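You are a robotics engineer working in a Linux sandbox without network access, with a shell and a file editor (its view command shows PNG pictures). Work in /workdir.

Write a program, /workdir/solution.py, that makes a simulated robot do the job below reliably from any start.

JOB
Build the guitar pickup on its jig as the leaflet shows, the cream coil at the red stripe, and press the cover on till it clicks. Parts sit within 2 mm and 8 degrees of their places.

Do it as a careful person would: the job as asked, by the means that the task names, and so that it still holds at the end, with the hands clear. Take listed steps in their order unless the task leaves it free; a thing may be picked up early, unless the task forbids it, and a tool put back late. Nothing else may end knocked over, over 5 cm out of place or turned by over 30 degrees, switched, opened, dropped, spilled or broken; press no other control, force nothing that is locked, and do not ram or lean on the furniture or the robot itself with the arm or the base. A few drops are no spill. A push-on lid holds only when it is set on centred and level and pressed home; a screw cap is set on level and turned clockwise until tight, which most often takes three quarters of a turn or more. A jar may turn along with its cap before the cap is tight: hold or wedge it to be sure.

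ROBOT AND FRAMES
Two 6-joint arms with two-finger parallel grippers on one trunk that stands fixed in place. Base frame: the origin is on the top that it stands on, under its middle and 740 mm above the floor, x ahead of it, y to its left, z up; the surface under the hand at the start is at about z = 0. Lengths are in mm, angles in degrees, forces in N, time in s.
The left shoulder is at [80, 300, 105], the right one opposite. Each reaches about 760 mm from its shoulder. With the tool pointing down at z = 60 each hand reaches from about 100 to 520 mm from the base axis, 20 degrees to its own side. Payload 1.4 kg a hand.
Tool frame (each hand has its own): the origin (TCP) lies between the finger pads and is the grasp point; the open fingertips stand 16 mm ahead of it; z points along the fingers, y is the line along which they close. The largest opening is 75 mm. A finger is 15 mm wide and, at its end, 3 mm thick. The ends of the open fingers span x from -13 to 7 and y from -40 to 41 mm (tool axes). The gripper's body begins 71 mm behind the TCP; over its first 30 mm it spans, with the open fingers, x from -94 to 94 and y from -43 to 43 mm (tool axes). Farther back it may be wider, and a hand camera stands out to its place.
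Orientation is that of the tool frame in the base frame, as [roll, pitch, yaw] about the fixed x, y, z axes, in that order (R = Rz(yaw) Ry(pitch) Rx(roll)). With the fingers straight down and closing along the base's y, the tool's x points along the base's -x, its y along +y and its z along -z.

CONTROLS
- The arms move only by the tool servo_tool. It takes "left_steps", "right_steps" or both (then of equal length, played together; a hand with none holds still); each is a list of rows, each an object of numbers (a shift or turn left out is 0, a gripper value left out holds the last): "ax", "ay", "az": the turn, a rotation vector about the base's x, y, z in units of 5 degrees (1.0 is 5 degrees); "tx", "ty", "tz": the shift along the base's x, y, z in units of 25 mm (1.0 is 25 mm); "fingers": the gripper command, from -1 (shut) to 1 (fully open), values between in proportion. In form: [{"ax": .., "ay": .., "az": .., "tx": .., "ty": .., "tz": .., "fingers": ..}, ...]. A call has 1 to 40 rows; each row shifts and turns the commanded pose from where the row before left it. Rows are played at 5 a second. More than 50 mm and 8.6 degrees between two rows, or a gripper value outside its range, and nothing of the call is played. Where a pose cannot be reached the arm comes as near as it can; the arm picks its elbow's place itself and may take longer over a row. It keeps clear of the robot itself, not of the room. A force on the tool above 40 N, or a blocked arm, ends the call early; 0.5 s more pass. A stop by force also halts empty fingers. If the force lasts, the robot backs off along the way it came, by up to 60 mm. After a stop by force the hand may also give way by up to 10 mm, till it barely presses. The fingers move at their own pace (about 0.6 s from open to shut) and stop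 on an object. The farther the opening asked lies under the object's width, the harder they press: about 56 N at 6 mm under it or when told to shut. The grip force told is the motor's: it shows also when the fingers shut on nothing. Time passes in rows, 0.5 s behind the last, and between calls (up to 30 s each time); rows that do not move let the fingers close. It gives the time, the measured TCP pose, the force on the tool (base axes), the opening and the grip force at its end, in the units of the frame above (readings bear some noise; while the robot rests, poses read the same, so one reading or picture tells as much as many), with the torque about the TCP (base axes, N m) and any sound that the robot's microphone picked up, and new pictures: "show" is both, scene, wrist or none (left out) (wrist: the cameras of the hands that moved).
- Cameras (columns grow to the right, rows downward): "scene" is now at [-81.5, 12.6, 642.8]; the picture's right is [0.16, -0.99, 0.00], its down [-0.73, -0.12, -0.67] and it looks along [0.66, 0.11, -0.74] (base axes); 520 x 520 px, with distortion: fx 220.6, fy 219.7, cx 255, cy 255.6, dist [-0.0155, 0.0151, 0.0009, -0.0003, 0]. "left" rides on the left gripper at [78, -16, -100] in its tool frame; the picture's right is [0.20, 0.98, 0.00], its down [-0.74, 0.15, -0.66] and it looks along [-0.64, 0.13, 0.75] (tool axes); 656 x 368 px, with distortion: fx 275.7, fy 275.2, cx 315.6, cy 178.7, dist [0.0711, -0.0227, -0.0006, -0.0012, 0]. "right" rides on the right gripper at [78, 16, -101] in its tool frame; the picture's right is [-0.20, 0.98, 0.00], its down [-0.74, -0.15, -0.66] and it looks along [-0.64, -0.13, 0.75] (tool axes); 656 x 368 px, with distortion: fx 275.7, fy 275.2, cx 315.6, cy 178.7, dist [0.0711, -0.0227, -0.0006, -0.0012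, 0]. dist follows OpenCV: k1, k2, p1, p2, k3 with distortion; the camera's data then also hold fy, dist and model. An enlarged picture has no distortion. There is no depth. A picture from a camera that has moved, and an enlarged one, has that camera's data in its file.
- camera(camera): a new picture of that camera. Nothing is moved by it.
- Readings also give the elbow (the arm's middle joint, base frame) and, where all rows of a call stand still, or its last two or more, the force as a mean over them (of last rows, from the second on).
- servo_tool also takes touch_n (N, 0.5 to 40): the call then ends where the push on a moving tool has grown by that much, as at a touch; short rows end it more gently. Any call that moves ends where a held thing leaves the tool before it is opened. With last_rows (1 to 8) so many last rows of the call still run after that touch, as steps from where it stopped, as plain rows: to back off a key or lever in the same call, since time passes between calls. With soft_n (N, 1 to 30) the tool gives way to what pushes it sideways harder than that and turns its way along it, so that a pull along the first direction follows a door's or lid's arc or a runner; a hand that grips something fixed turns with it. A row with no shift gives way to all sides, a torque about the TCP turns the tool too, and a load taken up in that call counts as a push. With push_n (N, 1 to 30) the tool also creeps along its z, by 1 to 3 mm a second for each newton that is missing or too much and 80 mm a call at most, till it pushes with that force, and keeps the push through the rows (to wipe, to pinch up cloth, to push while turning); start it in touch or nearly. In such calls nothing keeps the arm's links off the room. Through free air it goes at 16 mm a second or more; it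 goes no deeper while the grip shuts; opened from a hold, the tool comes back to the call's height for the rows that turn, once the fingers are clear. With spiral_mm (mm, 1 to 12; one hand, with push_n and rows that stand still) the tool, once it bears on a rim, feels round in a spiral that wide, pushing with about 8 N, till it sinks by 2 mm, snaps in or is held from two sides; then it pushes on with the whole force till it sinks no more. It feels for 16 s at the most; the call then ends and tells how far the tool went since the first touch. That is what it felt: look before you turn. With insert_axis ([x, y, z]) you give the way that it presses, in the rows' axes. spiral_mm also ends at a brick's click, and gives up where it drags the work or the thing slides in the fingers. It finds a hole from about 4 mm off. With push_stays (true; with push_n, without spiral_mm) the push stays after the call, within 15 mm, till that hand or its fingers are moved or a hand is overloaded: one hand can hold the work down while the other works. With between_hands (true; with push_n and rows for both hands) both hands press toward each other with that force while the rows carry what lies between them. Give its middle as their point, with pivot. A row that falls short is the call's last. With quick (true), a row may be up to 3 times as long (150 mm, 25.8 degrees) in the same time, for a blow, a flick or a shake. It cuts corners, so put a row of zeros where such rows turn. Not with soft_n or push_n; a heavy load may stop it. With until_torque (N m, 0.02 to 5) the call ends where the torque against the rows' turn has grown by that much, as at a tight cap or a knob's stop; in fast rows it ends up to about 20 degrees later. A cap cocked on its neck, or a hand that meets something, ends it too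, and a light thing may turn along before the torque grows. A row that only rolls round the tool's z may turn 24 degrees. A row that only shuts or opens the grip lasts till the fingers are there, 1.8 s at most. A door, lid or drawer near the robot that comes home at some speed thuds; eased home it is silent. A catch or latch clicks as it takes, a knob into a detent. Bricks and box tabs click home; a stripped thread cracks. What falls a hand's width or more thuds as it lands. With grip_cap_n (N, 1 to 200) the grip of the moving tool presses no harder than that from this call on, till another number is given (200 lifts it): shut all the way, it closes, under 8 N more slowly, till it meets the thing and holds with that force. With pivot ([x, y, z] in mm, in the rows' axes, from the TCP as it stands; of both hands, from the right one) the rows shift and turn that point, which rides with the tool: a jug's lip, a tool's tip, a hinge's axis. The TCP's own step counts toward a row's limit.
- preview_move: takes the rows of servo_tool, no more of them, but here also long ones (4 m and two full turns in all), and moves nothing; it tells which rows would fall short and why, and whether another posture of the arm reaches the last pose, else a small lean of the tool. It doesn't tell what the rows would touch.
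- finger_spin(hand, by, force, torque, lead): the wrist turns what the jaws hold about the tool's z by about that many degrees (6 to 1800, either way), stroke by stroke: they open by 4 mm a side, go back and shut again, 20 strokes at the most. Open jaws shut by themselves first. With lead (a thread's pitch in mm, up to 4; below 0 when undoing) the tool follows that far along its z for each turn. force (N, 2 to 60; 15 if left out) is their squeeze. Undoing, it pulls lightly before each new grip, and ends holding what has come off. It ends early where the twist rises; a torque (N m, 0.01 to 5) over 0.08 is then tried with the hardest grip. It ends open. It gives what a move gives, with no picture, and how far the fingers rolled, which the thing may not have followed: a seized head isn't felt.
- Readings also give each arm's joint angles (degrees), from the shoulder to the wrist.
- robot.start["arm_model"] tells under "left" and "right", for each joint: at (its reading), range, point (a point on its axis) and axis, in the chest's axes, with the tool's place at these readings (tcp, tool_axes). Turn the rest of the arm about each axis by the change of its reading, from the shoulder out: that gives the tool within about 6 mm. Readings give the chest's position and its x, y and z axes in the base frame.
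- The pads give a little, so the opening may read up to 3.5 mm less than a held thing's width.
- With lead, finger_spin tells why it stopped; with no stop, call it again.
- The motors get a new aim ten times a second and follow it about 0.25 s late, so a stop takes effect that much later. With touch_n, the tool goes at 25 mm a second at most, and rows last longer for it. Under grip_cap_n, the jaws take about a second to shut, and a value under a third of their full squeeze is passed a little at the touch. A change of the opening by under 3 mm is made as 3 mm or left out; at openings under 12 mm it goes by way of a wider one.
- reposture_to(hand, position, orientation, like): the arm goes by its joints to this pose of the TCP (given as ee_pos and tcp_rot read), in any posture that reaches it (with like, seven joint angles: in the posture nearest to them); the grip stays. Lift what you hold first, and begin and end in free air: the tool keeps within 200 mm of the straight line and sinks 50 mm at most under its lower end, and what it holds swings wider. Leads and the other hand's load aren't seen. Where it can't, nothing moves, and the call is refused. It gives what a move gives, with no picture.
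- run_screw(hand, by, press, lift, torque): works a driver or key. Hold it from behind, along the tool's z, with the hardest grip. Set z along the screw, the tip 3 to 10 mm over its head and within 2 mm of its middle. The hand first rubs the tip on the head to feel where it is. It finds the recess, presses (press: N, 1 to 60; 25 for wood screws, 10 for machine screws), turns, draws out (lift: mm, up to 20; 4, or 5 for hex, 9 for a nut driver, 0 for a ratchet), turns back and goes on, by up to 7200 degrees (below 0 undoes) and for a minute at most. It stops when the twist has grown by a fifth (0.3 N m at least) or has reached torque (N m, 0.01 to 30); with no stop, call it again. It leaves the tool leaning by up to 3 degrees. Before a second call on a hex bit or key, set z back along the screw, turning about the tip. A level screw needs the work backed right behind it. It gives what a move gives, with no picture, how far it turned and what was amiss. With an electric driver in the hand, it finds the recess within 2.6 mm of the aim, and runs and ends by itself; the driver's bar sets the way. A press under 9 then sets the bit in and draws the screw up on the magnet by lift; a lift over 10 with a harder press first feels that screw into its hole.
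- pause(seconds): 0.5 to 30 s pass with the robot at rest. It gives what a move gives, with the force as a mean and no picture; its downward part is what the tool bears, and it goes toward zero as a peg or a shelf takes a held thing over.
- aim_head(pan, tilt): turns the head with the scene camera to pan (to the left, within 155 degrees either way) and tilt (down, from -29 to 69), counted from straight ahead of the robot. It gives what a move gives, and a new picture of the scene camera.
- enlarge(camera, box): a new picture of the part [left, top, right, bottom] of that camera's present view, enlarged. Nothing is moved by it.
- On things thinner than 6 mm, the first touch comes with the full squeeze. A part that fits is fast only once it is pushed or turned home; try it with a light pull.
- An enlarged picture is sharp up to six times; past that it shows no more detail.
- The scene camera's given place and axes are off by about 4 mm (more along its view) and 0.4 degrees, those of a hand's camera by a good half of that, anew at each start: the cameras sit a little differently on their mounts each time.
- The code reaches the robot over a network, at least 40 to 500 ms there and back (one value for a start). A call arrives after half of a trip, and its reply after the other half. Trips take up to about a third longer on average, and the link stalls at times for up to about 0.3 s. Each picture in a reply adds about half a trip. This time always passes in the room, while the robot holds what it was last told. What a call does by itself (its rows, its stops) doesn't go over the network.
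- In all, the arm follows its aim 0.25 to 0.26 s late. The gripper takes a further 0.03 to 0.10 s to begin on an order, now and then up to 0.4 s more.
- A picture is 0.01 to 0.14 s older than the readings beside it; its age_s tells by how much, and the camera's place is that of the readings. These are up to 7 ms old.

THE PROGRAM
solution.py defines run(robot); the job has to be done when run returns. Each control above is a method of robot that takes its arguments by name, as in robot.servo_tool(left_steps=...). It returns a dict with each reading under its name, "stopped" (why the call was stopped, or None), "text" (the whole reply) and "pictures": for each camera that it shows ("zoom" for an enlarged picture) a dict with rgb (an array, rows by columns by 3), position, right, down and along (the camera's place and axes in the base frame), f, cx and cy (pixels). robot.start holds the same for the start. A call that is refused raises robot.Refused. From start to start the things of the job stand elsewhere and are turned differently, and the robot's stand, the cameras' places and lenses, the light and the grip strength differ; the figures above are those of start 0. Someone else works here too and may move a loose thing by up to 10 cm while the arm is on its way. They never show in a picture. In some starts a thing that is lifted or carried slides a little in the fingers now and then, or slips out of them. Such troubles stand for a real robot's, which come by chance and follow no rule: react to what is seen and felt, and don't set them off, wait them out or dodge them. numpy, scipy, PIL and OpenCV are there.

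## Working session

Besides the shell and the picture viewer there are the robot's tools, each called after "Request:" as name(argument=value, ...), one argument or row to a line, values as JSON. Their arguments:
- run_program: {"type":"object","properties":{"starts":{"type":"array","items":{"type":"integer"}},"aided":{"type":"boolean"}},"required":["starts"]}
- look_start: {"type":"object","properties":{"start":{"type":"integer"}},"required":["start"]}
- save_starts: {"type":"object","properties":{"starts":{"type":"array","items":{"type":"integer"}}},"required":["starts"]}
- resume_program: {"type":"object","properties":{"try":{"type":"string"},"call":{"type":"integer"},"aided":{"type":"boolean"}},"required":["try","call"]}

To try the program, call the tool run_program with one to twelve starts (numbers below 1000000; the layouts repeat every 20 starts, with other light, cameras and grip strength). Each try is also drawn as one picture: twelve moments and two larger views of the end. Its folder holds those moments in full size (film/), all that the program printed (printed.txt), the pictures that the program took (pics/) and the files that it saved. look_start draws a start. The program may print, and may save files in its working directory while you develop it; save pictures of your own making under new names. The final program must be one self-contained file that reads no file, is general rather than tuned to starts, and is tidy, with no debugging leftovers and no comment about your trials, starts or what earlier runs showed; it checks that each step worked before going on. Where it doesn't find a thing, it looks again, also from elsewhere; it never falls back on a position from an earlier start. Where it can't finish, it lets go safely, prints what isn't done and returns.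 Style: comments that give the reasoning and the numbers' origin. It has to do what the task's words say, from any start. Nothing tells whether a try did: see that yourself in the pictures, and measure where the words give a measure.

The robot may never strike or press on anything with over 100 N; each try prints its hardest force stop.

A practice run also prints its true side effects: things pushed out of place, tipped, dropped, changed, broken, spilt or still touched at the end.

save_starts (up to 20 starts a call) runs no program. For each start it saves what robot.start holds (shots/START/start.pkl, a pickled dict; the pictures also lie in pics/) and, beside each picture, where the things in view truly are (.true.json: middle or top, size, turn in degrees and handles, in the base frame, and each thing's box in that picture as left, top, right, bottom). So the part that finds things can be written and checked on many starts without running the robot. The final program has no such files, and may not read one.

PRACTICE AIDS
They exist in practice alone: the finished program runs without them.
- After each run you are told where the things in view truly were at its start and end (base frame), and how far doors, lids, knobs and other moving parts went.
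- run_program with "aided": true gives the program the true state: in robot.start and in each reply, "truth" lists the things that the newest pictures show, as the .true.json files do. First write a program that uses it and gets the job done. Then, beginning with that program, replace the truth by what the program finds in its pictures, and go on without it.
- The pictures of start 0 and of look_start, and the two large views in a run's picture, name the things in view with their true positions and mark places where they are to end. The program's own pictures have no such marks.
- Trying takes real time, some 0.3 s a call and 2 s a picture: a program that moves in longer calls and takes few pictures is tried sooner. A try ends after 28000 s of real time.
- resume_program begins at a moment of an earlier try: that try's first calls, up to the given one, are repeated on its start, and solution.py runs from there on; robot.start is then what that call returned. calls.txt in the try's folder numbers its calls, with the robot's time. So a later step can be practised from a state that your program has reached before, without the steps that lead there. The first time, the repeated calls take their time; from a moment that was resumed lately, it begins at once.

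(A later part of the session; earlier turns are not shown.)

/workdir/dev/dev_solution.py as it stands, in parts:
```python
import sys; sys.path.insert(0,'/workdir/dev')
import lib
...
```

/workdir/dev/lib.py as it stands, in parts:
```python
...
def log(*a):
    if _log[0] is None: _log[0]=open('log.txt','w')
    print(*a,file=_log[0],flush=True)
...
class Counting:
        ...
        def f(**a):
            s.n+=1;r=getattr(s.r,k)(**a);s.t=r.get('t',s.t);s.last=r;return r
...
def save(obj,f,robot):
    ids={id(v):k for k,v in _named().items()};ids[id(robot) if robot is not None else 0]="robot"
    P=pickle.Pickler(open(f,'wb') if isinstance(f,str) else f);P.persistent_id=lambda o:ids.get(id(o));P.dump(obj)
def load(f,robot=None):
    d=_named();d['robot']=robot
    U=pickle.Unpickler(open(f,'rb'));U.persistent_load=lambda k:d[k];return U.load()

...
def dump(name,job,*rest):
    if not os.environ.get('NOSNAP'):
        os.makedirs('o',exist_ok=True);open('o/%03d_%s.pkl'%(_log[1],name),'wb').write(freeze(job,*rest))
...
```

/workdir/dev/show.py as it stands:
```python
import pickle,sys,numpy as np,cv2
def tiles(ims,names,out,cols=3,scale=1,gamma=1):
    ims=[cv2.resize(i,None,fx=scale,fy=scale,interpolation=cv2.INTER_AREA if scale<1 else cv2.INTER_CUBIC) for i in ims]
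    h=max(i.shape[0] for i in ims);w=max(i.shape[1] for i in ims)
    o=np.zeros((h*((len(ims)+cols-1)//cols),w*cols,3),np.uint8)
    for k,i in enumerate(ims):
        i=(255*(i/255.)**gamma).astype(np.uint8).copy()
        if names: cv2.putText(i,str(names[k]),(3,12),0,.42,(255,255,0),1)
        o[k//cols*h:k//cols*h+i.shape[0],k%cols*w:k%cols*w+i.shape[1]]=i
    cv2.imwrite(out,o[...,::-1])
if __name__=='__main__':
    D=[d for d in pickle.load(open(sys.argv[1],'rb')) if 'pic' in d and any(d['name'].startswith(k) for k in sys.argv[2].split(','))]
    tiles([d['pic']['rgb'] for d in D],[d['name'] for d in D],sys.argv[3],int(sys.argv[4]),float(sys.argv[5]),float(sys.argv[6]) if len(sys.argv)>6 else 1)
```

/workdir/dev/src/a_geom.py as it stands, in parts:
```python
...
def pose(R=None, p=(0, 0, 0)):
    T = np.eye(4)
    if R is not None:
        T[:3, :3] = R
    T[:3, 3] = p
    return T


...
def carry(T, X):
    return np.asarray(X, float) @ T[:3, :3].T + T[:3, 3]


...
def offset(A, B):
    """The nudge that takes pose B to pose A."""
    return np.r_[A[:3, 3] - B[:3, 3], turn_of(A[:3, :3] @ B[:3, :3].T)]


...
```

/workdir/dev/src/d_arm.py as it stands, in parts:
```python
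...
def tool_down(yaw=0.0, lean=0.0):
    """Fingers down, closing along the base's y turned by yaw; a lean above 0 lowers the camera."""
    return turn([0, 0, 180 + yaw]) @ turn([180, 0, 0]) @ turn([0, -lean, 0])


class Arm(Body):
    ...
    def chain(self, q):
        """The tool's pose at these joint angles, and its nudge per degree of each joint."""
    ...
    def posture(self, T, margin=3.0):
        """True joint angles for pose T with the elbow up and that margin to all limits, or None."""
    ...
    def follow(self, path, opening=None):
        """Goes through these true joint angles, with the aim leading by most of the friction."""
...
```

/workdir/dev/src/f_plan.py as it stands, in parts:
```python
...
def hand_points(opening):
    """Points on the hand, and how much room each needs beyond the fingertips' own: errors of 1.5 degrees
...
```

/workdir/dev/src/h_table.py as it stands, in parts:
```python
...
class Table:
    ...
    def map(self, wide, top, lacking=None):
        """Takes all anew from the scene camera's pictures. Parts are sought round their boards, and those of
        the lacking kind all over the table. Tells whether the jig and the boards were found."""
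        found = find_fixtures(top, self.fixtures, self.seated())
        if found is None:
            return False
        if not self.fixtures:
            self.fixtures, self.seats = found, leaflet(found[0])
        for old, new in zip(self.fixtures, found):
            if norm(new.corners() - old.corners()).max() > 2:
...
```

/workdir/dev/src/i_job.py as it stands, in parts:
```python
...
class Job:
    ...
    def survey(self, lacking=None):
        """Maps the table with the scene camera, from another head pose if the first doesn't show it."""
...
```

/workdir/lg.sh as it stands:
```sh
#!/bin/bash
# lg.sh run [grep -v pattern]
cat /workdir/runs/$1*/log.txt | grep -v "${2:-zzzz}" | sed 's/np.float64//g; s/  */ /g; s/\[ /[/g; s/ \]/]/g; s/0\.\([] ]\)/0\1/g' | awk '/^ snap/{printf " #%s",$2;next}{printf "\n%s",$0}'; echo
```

View /tmp/a.png

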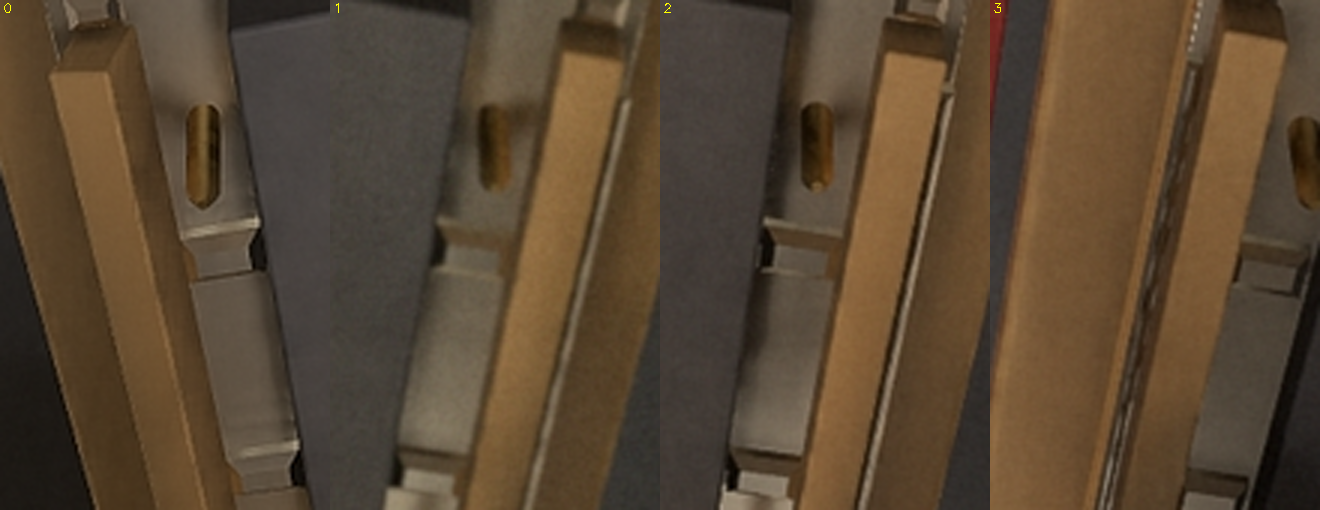

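```bash
cd /workdir; ./lg.sh 025_start3 'bias \(l\|r\)\|nudge' | awk '/== 2 spacer try 1/,/== 2 spacer try 2/' | cut -c1-220; ./lg.sh 025_start3 'bias \(l\|r\)\|nudge' | awk '/== 2 spacer try 2/,/== 2 spacer try 3/' | head -12 | cut -c1-200; python3 - <<'E'
import pickle
d=pickle.load(open('/workdir/runs/023_start3/survey.pkl','rb'))
print([(t['name'],t['centre'],t['yaw']) for t in d['truth'] if 'tray' in t['name'] or 'board' in t['name']])
E
```

```text
== 2 spacer try 1 call 126 t 201.5 cpu 31
fixtures jig 0.85/217 pole_board 0.89/447 coil_board 0.81/364 [-0 -0 -1.2 0.03 -0.08 -0]
FIXTURE MOVED [-5.01 -1.41 0 -0 0 0.76]
MAP sp 0.76 sp 0.71 boc0.81 bob0.46 co 0.79 pog0.79 pog0.79 pog0.72 pog0.71 pos0.64 pog0.62 pos0.60 pos0.60 pos0.58 pos0.58 pog0.57 pos0.55 pos0.41 #46
grip spacer [245.91 88.69 22.92] [0 0 1.] True right cost 0.0 4.0 11.0 tool [-1. 0.03 -0 0 -0 -1.]
 look 0 dbias [-0.03 0.24 -0.13 0.14 -0.18 -0.14] coil_board 0.87/330 bobbin 0.81/236 bobbin 0.50/301 sd [0.26 0.24 0.4] #47
 look 280 dbias [-0.03 0.03 -0.02 -0 -0.02 -0.01] coil_board 0.84/171 spacer 0.91/167 sd [0.22 0.26 0.29] #48
 found [-0.31 0.1 -0.01 -0.04 -0 -0.06]
 error [6.99 0.37 0.35 -0.65 0.21] h 49.8 miss 7.78
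 error [-0.17 -0.86 0.14 1.42 0.28] h 18.4 miss 0.98
 error [0.12 -0.09 0.28 1.35 0.26] h 12.7 miss 0.55
 look 280 dbias [-0.08 0.1 -0.21 0.04 0.06 0] coil_board 0.82/138 spacer 0.93/121 sd [0.13 0.17 0.23] #49
 error [-0.81 -0.38 0.28 1.4 0.3] h 12.9 miss 1.00
 error [-0.74 -0.17 0.3 1.37 0.31] h 13.0 miss 0.86
 look 280 dbias [0.01 0.04 -0.03 0 0.08 0.02] coil_board 0.84/135 spacer 0.95/120 sd [0.13 0.18 0.22] #50
 error [-0.89 -0.25 0.34 1.48 0.31] h 12.9 miss 1.04
 error [-0.26 0.56 0.6 1.23 0.3] h 13.3 miss 0.70
 look 280 dbias [0 -0.03 0.06 0 0.01 -0.01] coil_board 0.84/137 spacer 0.94/125 sd [0.13 0.19 0.22] #51
 error [-0.04 0.62 0.56 1.25 0.33] h 13.5 miss 0.71
 look 280 dbias [-0.02 0.04 -0.06 0.04 -0.04 -0.01] coil_board 0.82/117 spacer 0.93/132 sd [0.1 0.12 0.21] #52
 error [-0.14 0.7 0.55 1.25 0.3] h -3.2 miss 0.26
 closed 0.0 4.0
TROUBLE the fingers have not closed on the part call 153
== 2 spacer try 2 call 153 t 245.0 cpu 40
== 2 spacer try 10 call 345 t 566.1 cpu 108
fixtures jig 0.85/216 pole_board 0.89/447 coil_board 0.82/364 [-0 -0 -1.2 0.03 -0.08 -0]
MAP boc0.81 bob0.80 co 0.80 pog0.79 pog0.79 pog0.73 pog0.70 pos0.64 pog0.62 pos0.60 pos0.59 pos0.59 pos0.58 pog0.57 pos0.55 pos0.42 #114
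fixtures jig 0.85/216 pole_board 0.89/447 coil_board 0.82/364 [-0 -0 -1.24 0.03 -0.09 -0]
MAP sp 0.90 sp 0.71 sp 0.66 boc0.81 bob0.80 co 0.79 pog0.79 pog0.79 pog0.73 pog0.69 pos0.64 pog0.62 pos0.60 pos0.59 pos0.59 pos0.58 pog0.57 pos0.55 pos0.42 pos0.35 #115
grip spacer [289.52 -537.08 2.92] [0 -0 1.] True right cost 0.0 4.0 11.0 tool [0.03 1. -0 0 -0 -1.]
 look 0 dbias [0.19 -0.25 0.71 -0.38 -0.35 -0.7] pole_board 0.63/23 sd [5.68 4.56 4.82] #116
 look 280 dbias [1.53 -0.43 -0.33 -0.08 1.68 0.72] spacer 0.42/184 sd [3.04 3.09 3.64] #117
 revised True [-3.62 1.19 -0.92 -90 -0.53 3.14] [(None, (0.77), 0)] #118
REPLAN
== 2 spacer try 11 call 373 t 604.4 cpu 126
grip spacer [285.9 -535.89 1.99] [-0 -1. -0] False right cost 0.5 5.85 12.85 tool [-0.04 1. -0 -0 -0 -1.]
 look 0 dbias [-0.23 -0.82 1.39 -1.52 -0.21 -0.04] pole_board 0.86/28 sd [4.35 3.87 4.05] #119
 look 280 dbias [-0.18 1.74 -1.18 0.6 -0.8 -0.43] spacer 0.56/138 sd [3.09 3.06 3.28] #120
 found [-0.27 0.08 0.02 -0.03 -0.04 -0.13]
 error [-14.65 14.83 3.12 3.67 0.05] h 61.4 miss 23.16
 error [-2.05 4.72 0.07 0.13 0.29] h 27.8 miss 5.72
 error [-1.63 4.36 -0.39 -0.34 0.35] h 27.4 miss 5.17
 look 280 dbias [0.68 0.87 -1.31 0.52 0.5 0.34] spacer 0.49/117 sd [1.72 1.43 3.48] #121
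 error [-6.38 5.58 -0.06 -0.81 0.76] h 28.2 miss 9.43
 error [-6.66 5.6 0.27 -0.46 0.63] h 28.2 miss 9.67
 error [-6.61 5.64 0.33 -0.35 0.34] h 28.3 miss 9.66
 error [-6.46 5.8 0.42 -0.25 0.35] h 28.3 miss 9.65
 look 280 dbias [0.08 -0.07 0.06 -0.01 0.07 0.1] spacer 0.51/116 sd [1.78 1.46 3.49] #122
 error [-6.13 5.57 0.46 -0.29 0.37] h 28.3 miss 9.20
 error [-6.26 5.11 0.09 -0.69 0.28] h 28.3 miss 8.99
 error [-6.59 5.41 0.66 -0.19 0.33] h 28.4 miss 9.48
 error [-6.27 5.21 0.08 -0.69 0.18] h 28.3 miss 9.06
 look 280 dbias [0.02 0.26 -0.33 0.17 -0.08 0.02] spacer 0.50/118 sd [1.97 1.57 3.35] #123
 error [-6.72 5.55 -0.02 -0.76 0.26] h 28.0 miss 9.68
 error [-7.44 5.69 0.41 -0.2 0.18] h 28.1 miss 10.41
 error [-7.33 5.81 0.7 -0.11 0.2] h 28.3 miss 10.39
 error [-6.93 5.57 0.05 -0.82 0.23] h 28.2 miss 9.88
 look 280 dbias [0.05 0.5 -0.59 0.46 -0.06 0.06] spacer 0.52/117 sd [2.24 1.82 3.28] #124
 error [-7.34 5.61 -0.14 -1.01 0.26] h 27.8 miss 10.26
 error [-8.48 5.74 0.98 0.42 0.05] h 29.0 miss 11.38
 error [-7.85 5.69 0.2 -0.56 0.04] h 28.3 miss 10.78
 error [-8.04 5.88 0.67 -0.15 0.09] h 28.4 miss 11.07
 look 280 dbias [-0.09 -0.34 0.2 -0.25 -0.22 -0.12] spacer 0.36/117 sd [3.14 2.56 4.28] #125
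 error [-8.27 6.43 0.73 0.2 0.02] h 29.2 miss 11.64
 error [-8.01 6.15 0.17 -0.58 -0.01] h 28.7 miss 11.23
 error [-8.42 6.29 0.53 -0.08 0.04] h 28.9 miss 11.68
 error [-8.22 6.42 0.52 -0.08 0.04] h 28.9 miss 11.59
 look 280 dbias [-3.58 -9.89 8.23 -5.74 -6.05 -3.93] spacer 0.49/138 sd [1.38 2.77 3.34] #126
 error [-1.49 4.99 0.09 7.99 -0.5] h 44.8 miss 5.79
 error [-1.45 3.8 0.16 -1.06 -0.26] h 43.0 miss 4.52
 error [0.64 1.95 -0.89 -2.33 -0.28] h 40.5 miss 2.28
 error [-1.26 3.68 -0.61 -2.08 -0.11] h 42.4 miss 4.33
 look 280 dbias [0.61 0.69 -1.23 1.2 1.42 0.71] spacer 0.57/120 sd [1.62 3.45 3.74] #127
 error [-1.1 5.06 -0.12 -3.7 -0.22] h 44.8 miss 5.76
 error [-1.53 4.87 0.2 -3.21 -0.18] h 44.9 miss 5.67
 error [-1.36 4.91 0.3 -3.11 -0.18] h 44.9 miss 5.67
 error [-1.23 5.01 0.31 -3.2 -0.18] h 44.8 miss 5.73
 look 280 dbias [-0.69 2.12 -3.2 3.23 -1.01 -0.53] spacer 0.58/118 sd [2.09 4.21 3.61] #128
 error [-0.59 6.48 -1.91 -4.21 0.01] h 46.5 miss 7.23
 error [-0.76 6.02 -1.04 -3.15 -0.01] h 45.9 miss 6.74
 error [-0.85 6.68 -0.58 -2.62 -0.03] h 46.6 miss 7.48
 error [-0.87 6.7 -0.29 -2.35 -0.04] h 46.7 miss 7.51
 look 280 dbias [-1.73 4.65 -7.04 6.9 -2.65 -1.58] spacer 0.82/120 sd [2.67 3.48 2.93] #129
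 error [-0.95 9.97 -5.56 -4.06 0.24] h 50.9 miss 11.12
TROUBLE the hand does not come over the part call 412
== 2 spacer try 12 call 412 t 679.7 cpu 129
END ['spacer', 'spacer', 'cream coil', 'black coil', 'silver pole', 'silver pole', 'silver pole', 'silver pole', 'silver pole', 'silver pole', 'gold pole', 'gold pole', 'gold pole', 'gold pole', 'gold pole', 'gold pole',
== 2 spacer try 2 call 153 t 245.0 cpu 40
fixtures jig 0.85/216 pole_board 0.89/447 coil_board 0.82/364 [-0 -0 -1.22 0.03 -0.09 -0]
MAP sp 0.80 sp 0.76 boc0.81 bob0.46 co 0.79 pog0.79 pog0.79 pog0.73 pog0.69 pos0.64 pog0.62 pos0.61 pos0.59 pos0.59 pos0.58 pog0.57 pos0.56 pos0.42 #53
grip spacer [203.76 81.84 1.99] [0 1. -0] False right cost 7.1 5.85 9.85 tool [-0.99 0.13 0 0.08 0.64 -0.77]
 look 0 dbias [0.06 -0.27 0.89 -0.44 -0.11 -0.45] coil_board 0.84/347 bobbin 0.40/300 sd [0.26 0.43 0.38] #54
 look 280 dbias [-0.04 0 0.01 0 -0.05 -0.03] coil_board 0.81/191 bobbin 0.41/307 sd [0.22 0.41 0.3] #55
 revised True [-1.2 2.14 -1.43 -7.64 -65.58 -7.39] [('cream', (0.5), np.float32(0.31))] #56
 look 280 dbias [0.02 -0.02 0.02 0.01 0.04 -0] coil_board 0.79/208 spacer 0.40/181 sd [0.18 0.33 0.25] #57
 revised False [0 0 0 0 0 0] [(None, (0.85), 0)] #58
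 look 280 dbias [-0.01 -0.01 -0.01 0.02 -0.02 0.01] coil_board 0.76/252 spacer 0.99/62 sd [0.15 0.29 0.21] #59
 found [0 0.08 -0.01 -0.02 0.01 -0.02]
 error [2.46 5.78 1.23 -0.01 -0.04] h 75.1 miss 6.98
[('yellow scrap tray', [265.0, -582.0, 13.0], -90.0)]
```

```bash
cd /workdir; cat > solution.py <<'E'
import sys; sys.path.insert(0,'/workdir/dev')
from lib import *
def rows_of(poses):
    return [dict(zip(("tx","ty","tz","ax","ay","az"),offset(b,a)/np.repeat([25,5],3))) for a,b in zip(poses,poses[1:])]
def run(robot):
    arm=Arm(robot,'left');T0=arm.chain(arm.q)[0];out=[]
    first=True
    for r in (95,110,130,150,180,210):
      for z in (18,90):
        line=[]
        for yaw in (0,90):
          for lean in (-50,-40,-30,-15,0,15,30,40):
            T=pose(tool_down(yaw,lean),(60+r,300,z))
            q=arm.posture(T)
            if q is None: line.append('.');continue
            mid=T.copy();mid[:3,3]=(330,300,120)
            rep=robot.preview_move(left_steps=rows_of([T0,mid,T]))
            t=rep['text']
            if first or (r,z,yaw,lean)==(95,18,0,-30): log({k:v for k,v in rep.items() if k!='pictures'});first=False
            out.append((r,z,yaw,lean,q,t))
            line.append('X' if 'row 2' in t else 'o')
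          line.append(' ')
        log(r,z,''.join(line))
    pickle.dump(out,open('pv.pkl','wb'))
E
```

```text
(no output)
```

Request:
run_program(
  starts=[2],
  aided=true,
)

```text
start 2: the program ran to its end; ended at 51 s after 159 calls; force stops 0; side effects: none; picture: runs/026_start2/film.png
truly, at the start (base frame, mm): pickup baseplate middle [304.0, 320.0, 29.0], turned -93.0 degrees; bar magnet middle [299.0, 235.0, 23.0], turned -93.0 degrees; maple spacer middle [249.0, 238.0, 23.0], turned -93.0 degrees; maple spacer middle [204.0, 241.0, 23.0], turned -93.0 degrees; cream coil bobbin middle [234.0, 338.0, 18.0], turned -55.0 degrees; black coil bobbin middle [154.0, 326.0, 9.0], turned -97.0 degrees; open pickup cover middle [354.0, -143.0, 19.0], turned 148.0 degrees; blue harness lead middle [399.0, -270.0, 2.0]; blue harness lead middle [399.0, -340.0, 2.0]; blue mini plug middle [324.0, -288.0, 5.0], turned 90.0 degrees; blue mini plug middle [324.0, -322.0, 5.0], turned 90.0 degrees; blue mini plug middle [324.0, -252.0, 5.0], turned 90.0 degrees; blue mini plug middle [324.0, -358.0, 5.0], turned 90.0 degrees; blue harness lead middle [399.0, -410.0, 2.0]; blue mini plug middle [324.0, -392.0, 5.0], turned 90.0 degrees; coil parts board middle [257.0, 283.0, 14.0], turned -93.0 degrees
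truly, at the end (base frame, mm): pickup baseplate middle [304.0, 320.0, 29.0], turned -93.0 degrees; bar magnet middle [299.0, 235.0, 23.0], turned -93.0 degrees; maple spacer middle [249.0, 238.0, 23.0], turned -93.0 degrees; maple spacer middle [204.0, 241.0, 23.0], turned -93.0 degrees; cream coil bobbin middle [234.0, 338.0, 18.0], turned -55.0 degrees; black coil bobbin middle [154.0, 326.0, 9.0], turned -97.0 degrees; open pickup cover middle [354.0, -143.0, 19.0], turned 148.0 degrees; blue harness lead middle [399.0, -270.0, 2.0]; blue harness lead middle [399.0, -340.0, 2.0]; blue mini plug middle [324.0, -288.0, 5.0], turned 90.0 degrees; blue mini plug middle [324.0, -322.0, 5.0], turned 90.0 degrees; blue mini plug middle [324.0, -252.0, 5.0], turned 90.0 degrees; blue mini plug middle [324.0, -358.0, 5.0], turned 90.0 degrees; blue harness lead middle [399.0, -410.0, 2.0]; blue mini plug middle [324.0, -392.0, 5.0], turned 90.0 degrees; coil parts board middle [257.0, 283.0, 14.0], turned -93.0 degrees
```

```bash
cd /workdir; cat runs/026_start2/log.txt | cut -c1-700; python3 - <<'E'
import pickle,re,collections
o=pickle.load(open('/workdir/runs/026_start2/pv.pkl','rb'))
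c=collections.Counter(re.sub(r'[-\d.]+','#',x[-1])[:260] for x in o)
for k,v in c.most_common(6): print(v,k)
E
```

```text
{'stopped': None, 'text': 'left hand would fall short: row 1, 2 (row 1: joint 4 at its end (1 is at the shoulder); short by 56.0 mm and 41.0 degrees; another posture of the arm reaches the last pose)', 'left hand would fall short': 'row 1, 2 (row 1: joint 4 at its end (1 is at the shoulder); short by 56.0 mm and 41.0 degrees; another posture of the arm reaches the last pose)', 'truth': [{'name': 'pickup baseplate', 'centre': [304.0, 320.0, 29.0], 'size': [86.0, 36.0, 21.0], 'yaw': -93.0, 'tilt': 0, 'foot_top_z': [18.0, 40.0]}, {'name': 'bar magnet', 'centre': [299.0, 235.0, 23.0], 'size': [58.0, 12.0, 6.0], 'yaw': -93.0, 'tilt': 0, 'foot_top_z': [20.0, 26.0]}, {'name': 'maple spacer', 'centr
{'stopped': None, 'text': 'left hand would fall short: row 1, 2 (row 1: joint 4 at its end (1 is at the shoulder); short by 46.0 mm and 21.0 degrees; no clear posture reaches the last pose from here; it does with the tool turned by [-9.0, 11.0, 5.0] degrees about the base axes)', 'left hand would fall short': 'row 1, 2 (row 1: joint 4 at its end (1 is at the shoulder); short by 46.0 mm and 21.0 degrees; no clear posture reaches the last pose from here; it does with the tool turned by [-9.0, 11.0, 5.0] degrees about the base axes)', 'truth': [{'name': 'pickup baseplate', 'centre': [304.0, 320.0, 29.0], 'size': [86.0, 36.0, 21.0], 'yaw': -93.0, 'tilt': 0, 'foot_top_z': [18.0, 40.0]}, {'name': 
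95 18 ooooXXX. oXXXXX.. 
95 90 ..ooXXXX oXXXXX.. 
110 18 ooooXXXX ooXXXX.. 
110 90 ..oooXXX oXXXXX.. 
130 18 ooooXXXX ooooooo. 
130 90 ...ooXXX ooooooo. 
150 18 ooooXXXX ooooooo. 
150 90 ...ooXXX ooooooo. 
180 18 .ooooXXX ooooooo. 
180 90 ...oooXX ooooooo. 
210 18 .ooooooo oooooooo 
210 90 ...ooooX oooooooo 
64 every row is in reach
40 left hand would fall short: row # (row #: the arm would meet the robot's body; short by # mm and # degrees; no clear posture reaches the last pose from here; it does with the tool turned by [#, #, #] degrees about the base axes)
18 left hand would fall short: row # (row #: joint # at its end (# is at the shoulder); short by # mm and # degrees; another posture of the arm reaches the last pose)
17 left hand would fall short: row #, # (row #: joint # at its end (# is at the shoulder); short by # mm and # degrees; another posture of the arm reaches the last pose)
13 left hand would fall short: row # (row #: the arm would meet the robot's body; short by # mm and # degrees; no clear posture reaches the last pose from here)
5 left hand would fall short: row #, # (row #: joint # at its end (# is at the shoulder); short by # mm and # degrees; no clear posture reaches the last pose from here; it does with the tool turned by [#, #, #] degrees about the base axes)
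```

```bash
cd /workdir; cat > solution.py <<'E'
import sys; sys.path.insert(0,'/workdir/dev')
from lib import *
def rows_of(poses):
    return [dict(zip(("tx","ty","tz","ax","ay","az"),offset(b,a)/np.repeat([25,5],3))) for a,b in zip(poses,poses[1:])]
def run(robot):
    out=[];rng=np.random.default_rng(1)
    arms=[Arm(robot,h) for h in('left','right')]
    for arm in arms:
        q=arm.q.copy();f=np.array([q[0],0,100,80,90,0.]);arm.follow([f,f] + [PARKED]*(arm.hand=='right'))
    arm=arms[0]
    while len(out)<700:
        r=rng.uniform(80,210);az=rng.uniform(-90,40);a=np.radians(az)
        T=pose(tool_down(az+rng.uniform(-115,115),rng.uniform(-45,40)),(60+r*np.cos(a),300+r*np.sin(a),rng.choice([rng.uniform(15,40),rng.uniform(40,110)])))
        q=arm.posture(T)
        if q is None or carry(T,hand_points(40)[0])[:,2].min()<0: continue
        m=arm.aim.copy();m[[0,4,5]]=q[[0,4,5]];m[1:4]=(15,90,70)
        path=[arm.aim,(arm.aim+m)/2,m,(m+q)/2,q]
        out.append((q,robot.preview_move(left_steps=rows_of([arm.chain(x)[0] for x in path]))['text']))
    pickle.dump((out,arm.axes,arm.points,arm.zero,arm.home),open('pv.pkl','wb'));save(arm,'arm.pkl',robot)
E
```

```text
(no output)
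```

Request:
run_program(
  starts=[2],
  aided=true,
)

```text
start 2: the program ran to its end; ended at 231 s after 702 calls; force stops 0; side effects: none; picture: runs/027_start2/film.png
truly, at the start (base frame, mm): pickup baseplate middle [304.0, 320.0, 29.0], turned -93.0 degrees; bar magnet middle [299.0, 235.0, 23.0], turned -93.0 degrees; maple spacer middle [249.0, 238.0, 23.0], turned -93.0 degrees; maple spacer middle [204.0, 241.0, 23.0], turned -93.0 degrees; cream coil bobbin middle [234.0, 338.0, 18.0], turned -55.0 degrees; black coil bobbin middle [154.0, 326.0, 9.0], turned -97.0 degrees; open pickup cover middle [354.0, -143.0, 19.0], turned 148.0 degrees; blue harness lead middle [399.0, -270.0, 2.0]; blue harness lead middle [399.0, -340.0, 2.0]; blue mini plug middle [324.0, -288.0, 5.0], turned 90.0 degrees; blue mini plug middle [324.0, -322.0, 5.0], turned 90.0 degrees; blue mini plug middle [324.0, -252.0, 5.0], turned 90.0 degrees; blue mini plug middle [324.0, -358.0, 5.0], turned 90.0 degrees; blue harness lead middle [399.0, -410.0, 2.0]; blue mini plug middle [324.0, -392.0, 5.0], turned 90.0 degrees; coil parts board middle [257.0, 283.0, 14.0], turned -93.0 degrees
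truly, at the end (base frame, mm): pickup baseplate middle [304.0, 320.0, 29.0], turned -93.0 degrees; bar magnet middle [299.0, 235.0, 23.0], turned -93.0 degrees; maple spacer middle [249.0, 238.0, 23.0], turned -93.0 degrees; maple spacer middle [204.0, 241.0, 23.0], turned -93.0 degrees; cream coil bobbin middle [234.0, 338.0, 18.0], turned -55.0 degrees; black coil bobbin middle [154.0, 326.0, 9.0], turned -97.0 degrees; open pickup cover middle [354.0, -143.0, 19.0], turned 148.0 degrees; coil parts board middle [257.0, 283.0, 14.0], turned -93.0 degrees; yellow scrap tray middle [215.0, -432.0, 13.0], turned -90.0 degrees; red mini plug middle [324.0, 412.0, 5.0], turned 90.0 degrees; red mini plug middle [324.0, 448.0, 5.0], turned 90.0 degrees; red harness lead middle [399.0, 430.0, 2.0]; red mini plug middle [324.0, 482.0, 5.0], turned 90.0 degrees; blue mini plug middle [324.0, -428.0, 5.0], turned 90.0 degrees; pickup jig middle [250.0, 80.0, 16.0], turned -90.0 degrees; red mini plug middle [324.0, 518.0, 5.0], turned 90.0 degrees
```

```bash
cd /workdir; cat > /tmp/q.py <<'E'
import sys; sys.path.insert(0,'/workdir/dev')
from lib import *
import re,collections
o=pickle.load(open('/workdir/runs/027_start2/pv.pkl','rb'))[0];arm=load('/workdir/runs/027_start2/arm.pkl')
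c=collections.Counter(re.sub(r'[-\d.]+','#',x[-1])[:90] for x in o)
for k,v in c.most_common(6): print(v,k)
o=[x for x in o if 'every' in x[1] or 'body' in x[1]]
y=np.array(['body' in x[1] for x in o]);T=[arm.chain(x[0])[0] for x in o]
X=hand_points(75)[0];n=len(BULK)
groups=dict(fing=X[:-n],body=BULK[:81],wrist=BULK[81:117],cam=BULK[117:])
def best(f):
    s=np.sort(f);e=[((f<t)!=y).sum() for t in s];k=np.argmin(e);return e[k],round(s[k]),round(f[y].max()),round(f[~y].min())
print(arm.points)
for top in (60,100,135,200):
  D={}
  for g,P in groups.items():
    W=np.array([carry(t,P) for t in T]);D[g]=np.hypot(np.hypot(W[...,0]-60,W[...,1]-300),np.maximum(W[...,2]-top,0)).min(1)
  print(top,{g:best(d) for g,d in D.items()},best(np.minimum(D['cam'],D['body'])),best(np.min(list(D.values()),0)))
E
python3 /tmp/q.py
```

```text
422 every row is in reach
221 left hand would fall short: row # (row #: the arm would meet the robot's body; short by # 
43 left hand would fall short: row #, #, # (row #: the arm would meet the robot's body; short
14 left hand would fall short: row #, # (row #: the arm would meet the robot's body; short by
[[ 60.  300.   64.1]
 [ 80.  299.8 105. ]
 [192.4 298.8 343.9]
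 [444.5 296.6 354. ]
 [483.2 296.3 279.6]
 [443.3 296.2 244.7]]
60 {'fing': (np.int64(140), 78, 190, 43), 'body': (np.int64(147), 99, 227, 77), 'wrist': (np.int64(129), 105, 211, 55), 'cam': (np.int64(189), 96, 236, 42)} (np.int64(127), 92, 195, 42) (np.int64(106), 78, 173, 42)
100 {'fing': (np.int64(140), 66, 190, 43), 'body': (np.int64(130), 90, 225, 65), 'wrist': (np.int64(116), 88, 199, 45), 'cam': (np.int64(190), 65, 211, 33)} (np.int64(121), 70, 180, 33) (np.int64(87), 65, 168, 33)
135 {'fing': (np.int64(147), 63, 190, 43), 'body': (np.int64(136), 82, 225, 46), 'wrist': (np.int64(106), 81, 196, 35), 'cam': (np.int64(194), 66, 196, 25)} (np.int64(120), 72, 173, 25) (np.int64(97), 60, 168, 25)
200 {'fing': (np.int64(149), 61, 190, 40), 'body': (np.int64(138), 82, 225, 40), 'wrist': (np.int64(113), 74, 196, 25), 'cam': (np.int64(192), 66, 193, 18)} (np.int64(129), 69, 172, 18) (np.int64(111), 55, 168, 18)
```

```bash
cd /workdir; ls; wc -l dev/src/*; cat dev/lib.py dev/dev_solution.py
```

```text
dev
ev.sh
lg.sh
log.txt
ov.py
pics
runs
shots
solution.py
start0
tile.py
   226 dev/src/a_geom.py
   119 dev/src/b_parts.py
   356 dev/src/c_view.py
   220 dev/src/d_arm.py
   109 dev/src/e_things.py
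   144 dev/src/f_plan.py
   301 dev/src/g_find.py
   113 dev/src/h_table.py
   456 dev/src/i_job.py
    12 dev/src/j_run.py
  2056 total
import glob,os,pickle,json,time,sys
os.environ.setdefault('OMP_NUM_THREADS','1');os.environ.setdefault('OPENBLAS_NUM_THREADS','1')
_d=os.path.dirname(os.path.abspath(__file__))
for _f in sorted(glob.glob(_d+'/src/*.py')): exec(compile(open(_f).read(),_f,'exec'))
cv2.setNumThreads(1)
np.set_printoptions(precision=2,suppress=True,linewidth=170)
sys.path.insert(0,_d)
from show import tiles
def loadpic(f):
    p=json.load(open(f[:-4]+'.json'));p['rgb']=cv2.imread(f)[...,::-1];return p
def draw(view,bodies,screens=(),up=1,gamma=.75,im=None):
    if im is None:
        im=cv2.resize(view.rgb,None,fx=up,fy=up,interpolation=cv2.INTER_CUBIC);im=(255*(im/255.)**gamma).astype(np.uint8)
    C=[(0,255,0),(255,0,255),(0,255,255),(255,255,0),(255,80,0),(80,120,255)]
    for k,b in enumerate(bodies):
        rows,uv,n=seen_edges(view,b,screens,most=3000)
        for u,v in np.round((uv+.5)*up-.5).astype(int): im[v,u]=C[k%6]; im[v,min(u+1,im.shape[1]-1)]=C[k%6]
    return im
def rd(S,h): return pose(Rotation.from_euler('xyz',S[h+'_tcp_rot'],degrees=True).as_matrix(),S[h+'_ee_pos'])
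_log=[None,0]
def log(*a):
    if _log[0] is None: _log[0]=open('log.txt','w')
    print(*a,file=_log[0],flush=True)
def shares(fit): return ' '.join('%s %.2f/%d'%(nm(b),fit.share[b],n) for b,n in fit.count.items() if n>=1)
def nm(b): return [k for k,v in globals().items() if isinstance(v,Kind) and v is getattr(b,'kind',0)][0].lower() if hasattr(b,'kind') else 'finger'
def freeze(job,*rest):
    import io;f=io.BytesIO();save((job,)+rest,f,job.robot);return f.getvalue()
def snap(view,bodies,screens,state=None,fit=None):
    if not os.environ.get('NOSNAP'):
        os.makedirs('o',exist_ok=True);_log[1]+=1
        cv2.imwrite('o/%03d.jpg'%_log[1],draw(view,bodies,screens)[...,::-1],[1,92]);log('      snap',_log[1])
        if state and (sum(fit.share[b]*n for b,n in fit.count.items())<.5*sum(fit.count.values())) and len(glob.glob('o/*.pkl'))<70: open('o/%03d.pkl'%_log[1],'wb').write(state)
def from_truth(start,jig_xy):
    L=json.load(open(glob.glob(f'/workdir/runs/00[34]_start{start}/truth.json')[0]));out=[Thing(JIG,at(*jig_xy,0,-90),steady=True),Thing(POLE_BOARD,at(jig_xy[0]+5,jig_xy[1]-205,0,-90),steady=True)]
    for t in L:
        n=t['name'];c=t['centre']
        for key,kind in (('baseplate',BASEPLATE),('magnet',MAGNET),('spacer',SPACER),('bobbin',BOBBIN),('cover',COVER),('pole',POLE),('coil parts',COIL_BOARD)):
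            if key in n:
                T=at(*c,t['yaw'])
                if kind is POLE and t['tilt']>80: T=T@pose(turn([90,0,0]));T[2,3]=14.4 if c[2]>8 else 2.4
                if kind is COIL_BOARD: T[2,3]=0
                if kind is BOBBIN: T[2,3]=17.5 if c[2]>12 else 5.5
                out.append(Thing(kind,T,n.split()[0] if kind in(BOBBIN,POLE) else None,kind is COIL_BOARD))
    return out
class Counting:
    def __init__(s,r): s.r=r;s.n=0;s.start=r.start;s.Refused=r.Refused;s.t=0
    def __getattr__(s,k):
        def f(**a):
            s.n+=1;r=getattr(s.r,k)(**a);s.t=r.get('t',s.t);s.last=r;return r
        return f
def _named():
    d={k:v for k,v in globals().items() if isinstance(v,(Kind,))}
    d.update({k+'.shape':v.shape for k,v in list(d.items())});d.update({'F%d'%k:f for k,f in enumerate(FINGERS)});d['PALM']=PALM;return d
def save(obj,f,robot):
    ids={id(v):k for k,v in _named().items()};ids[id(robot) if robot is not None else 0]="robot"
    P=pickle.Pickler(open(f,'wb') if isinstance(f,str) else f);P.persistent_id=lambda o:ids.get(id(o));P.dump(obj)
def load(f,robot=None):
    d=_named();d['robot']=robot
    U=pickle.Unpickler(open(f,'rb'));U.persistent_load=lambda k:d[k];return U.load()

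def _vget(s): return {k:v for k,v in s.__dict__.items() if k not in('image','maps')}
def _vset(s,d): s.__dict__.update(d);s.image=cv2.GaussianBlur(s.rgb.astype(np.float32),(0,0),.7)
View.__getstate__=_vget;View.__setstate__=_vset
def survey_data(s):
    d=pickle.load(open(glob.glob(f'/workdir/runs/02[34]_start{s}/survey.pkl')[0],'rb'))
    return View(d['scene']),[View(p) for p in d['tiles']],d['truth']
def dump(name,job,*rest):
    if not os.environ.get('NOSNAP'):
        os.makedirs('o',exist_ok=True);open('o/%03d_%s.pkl'%(_log[1],name),'wb').write(freeze(job,*rest))
Relief.__getstate__=lambda s:{'z':__import__('zlib').compress(s.heights.tobytes(),1),'shape':s.heights.shape}
def _rset(s,d): s.heights=d['heights'] if 'heights' in d else np.frombuffer(__import__('zlib').decompress(d['z']),np.float32).reshape(d['shape']).copy()
Relief.__setstate__=_rset
import sys; sys.path.insert(0,'/workdir/dev')
import lib
def run(robot):
    try: lib.run(robot)
    except Exception:
        import traceback; lib.log('CRASH', traceback.format_exc()); raise
```

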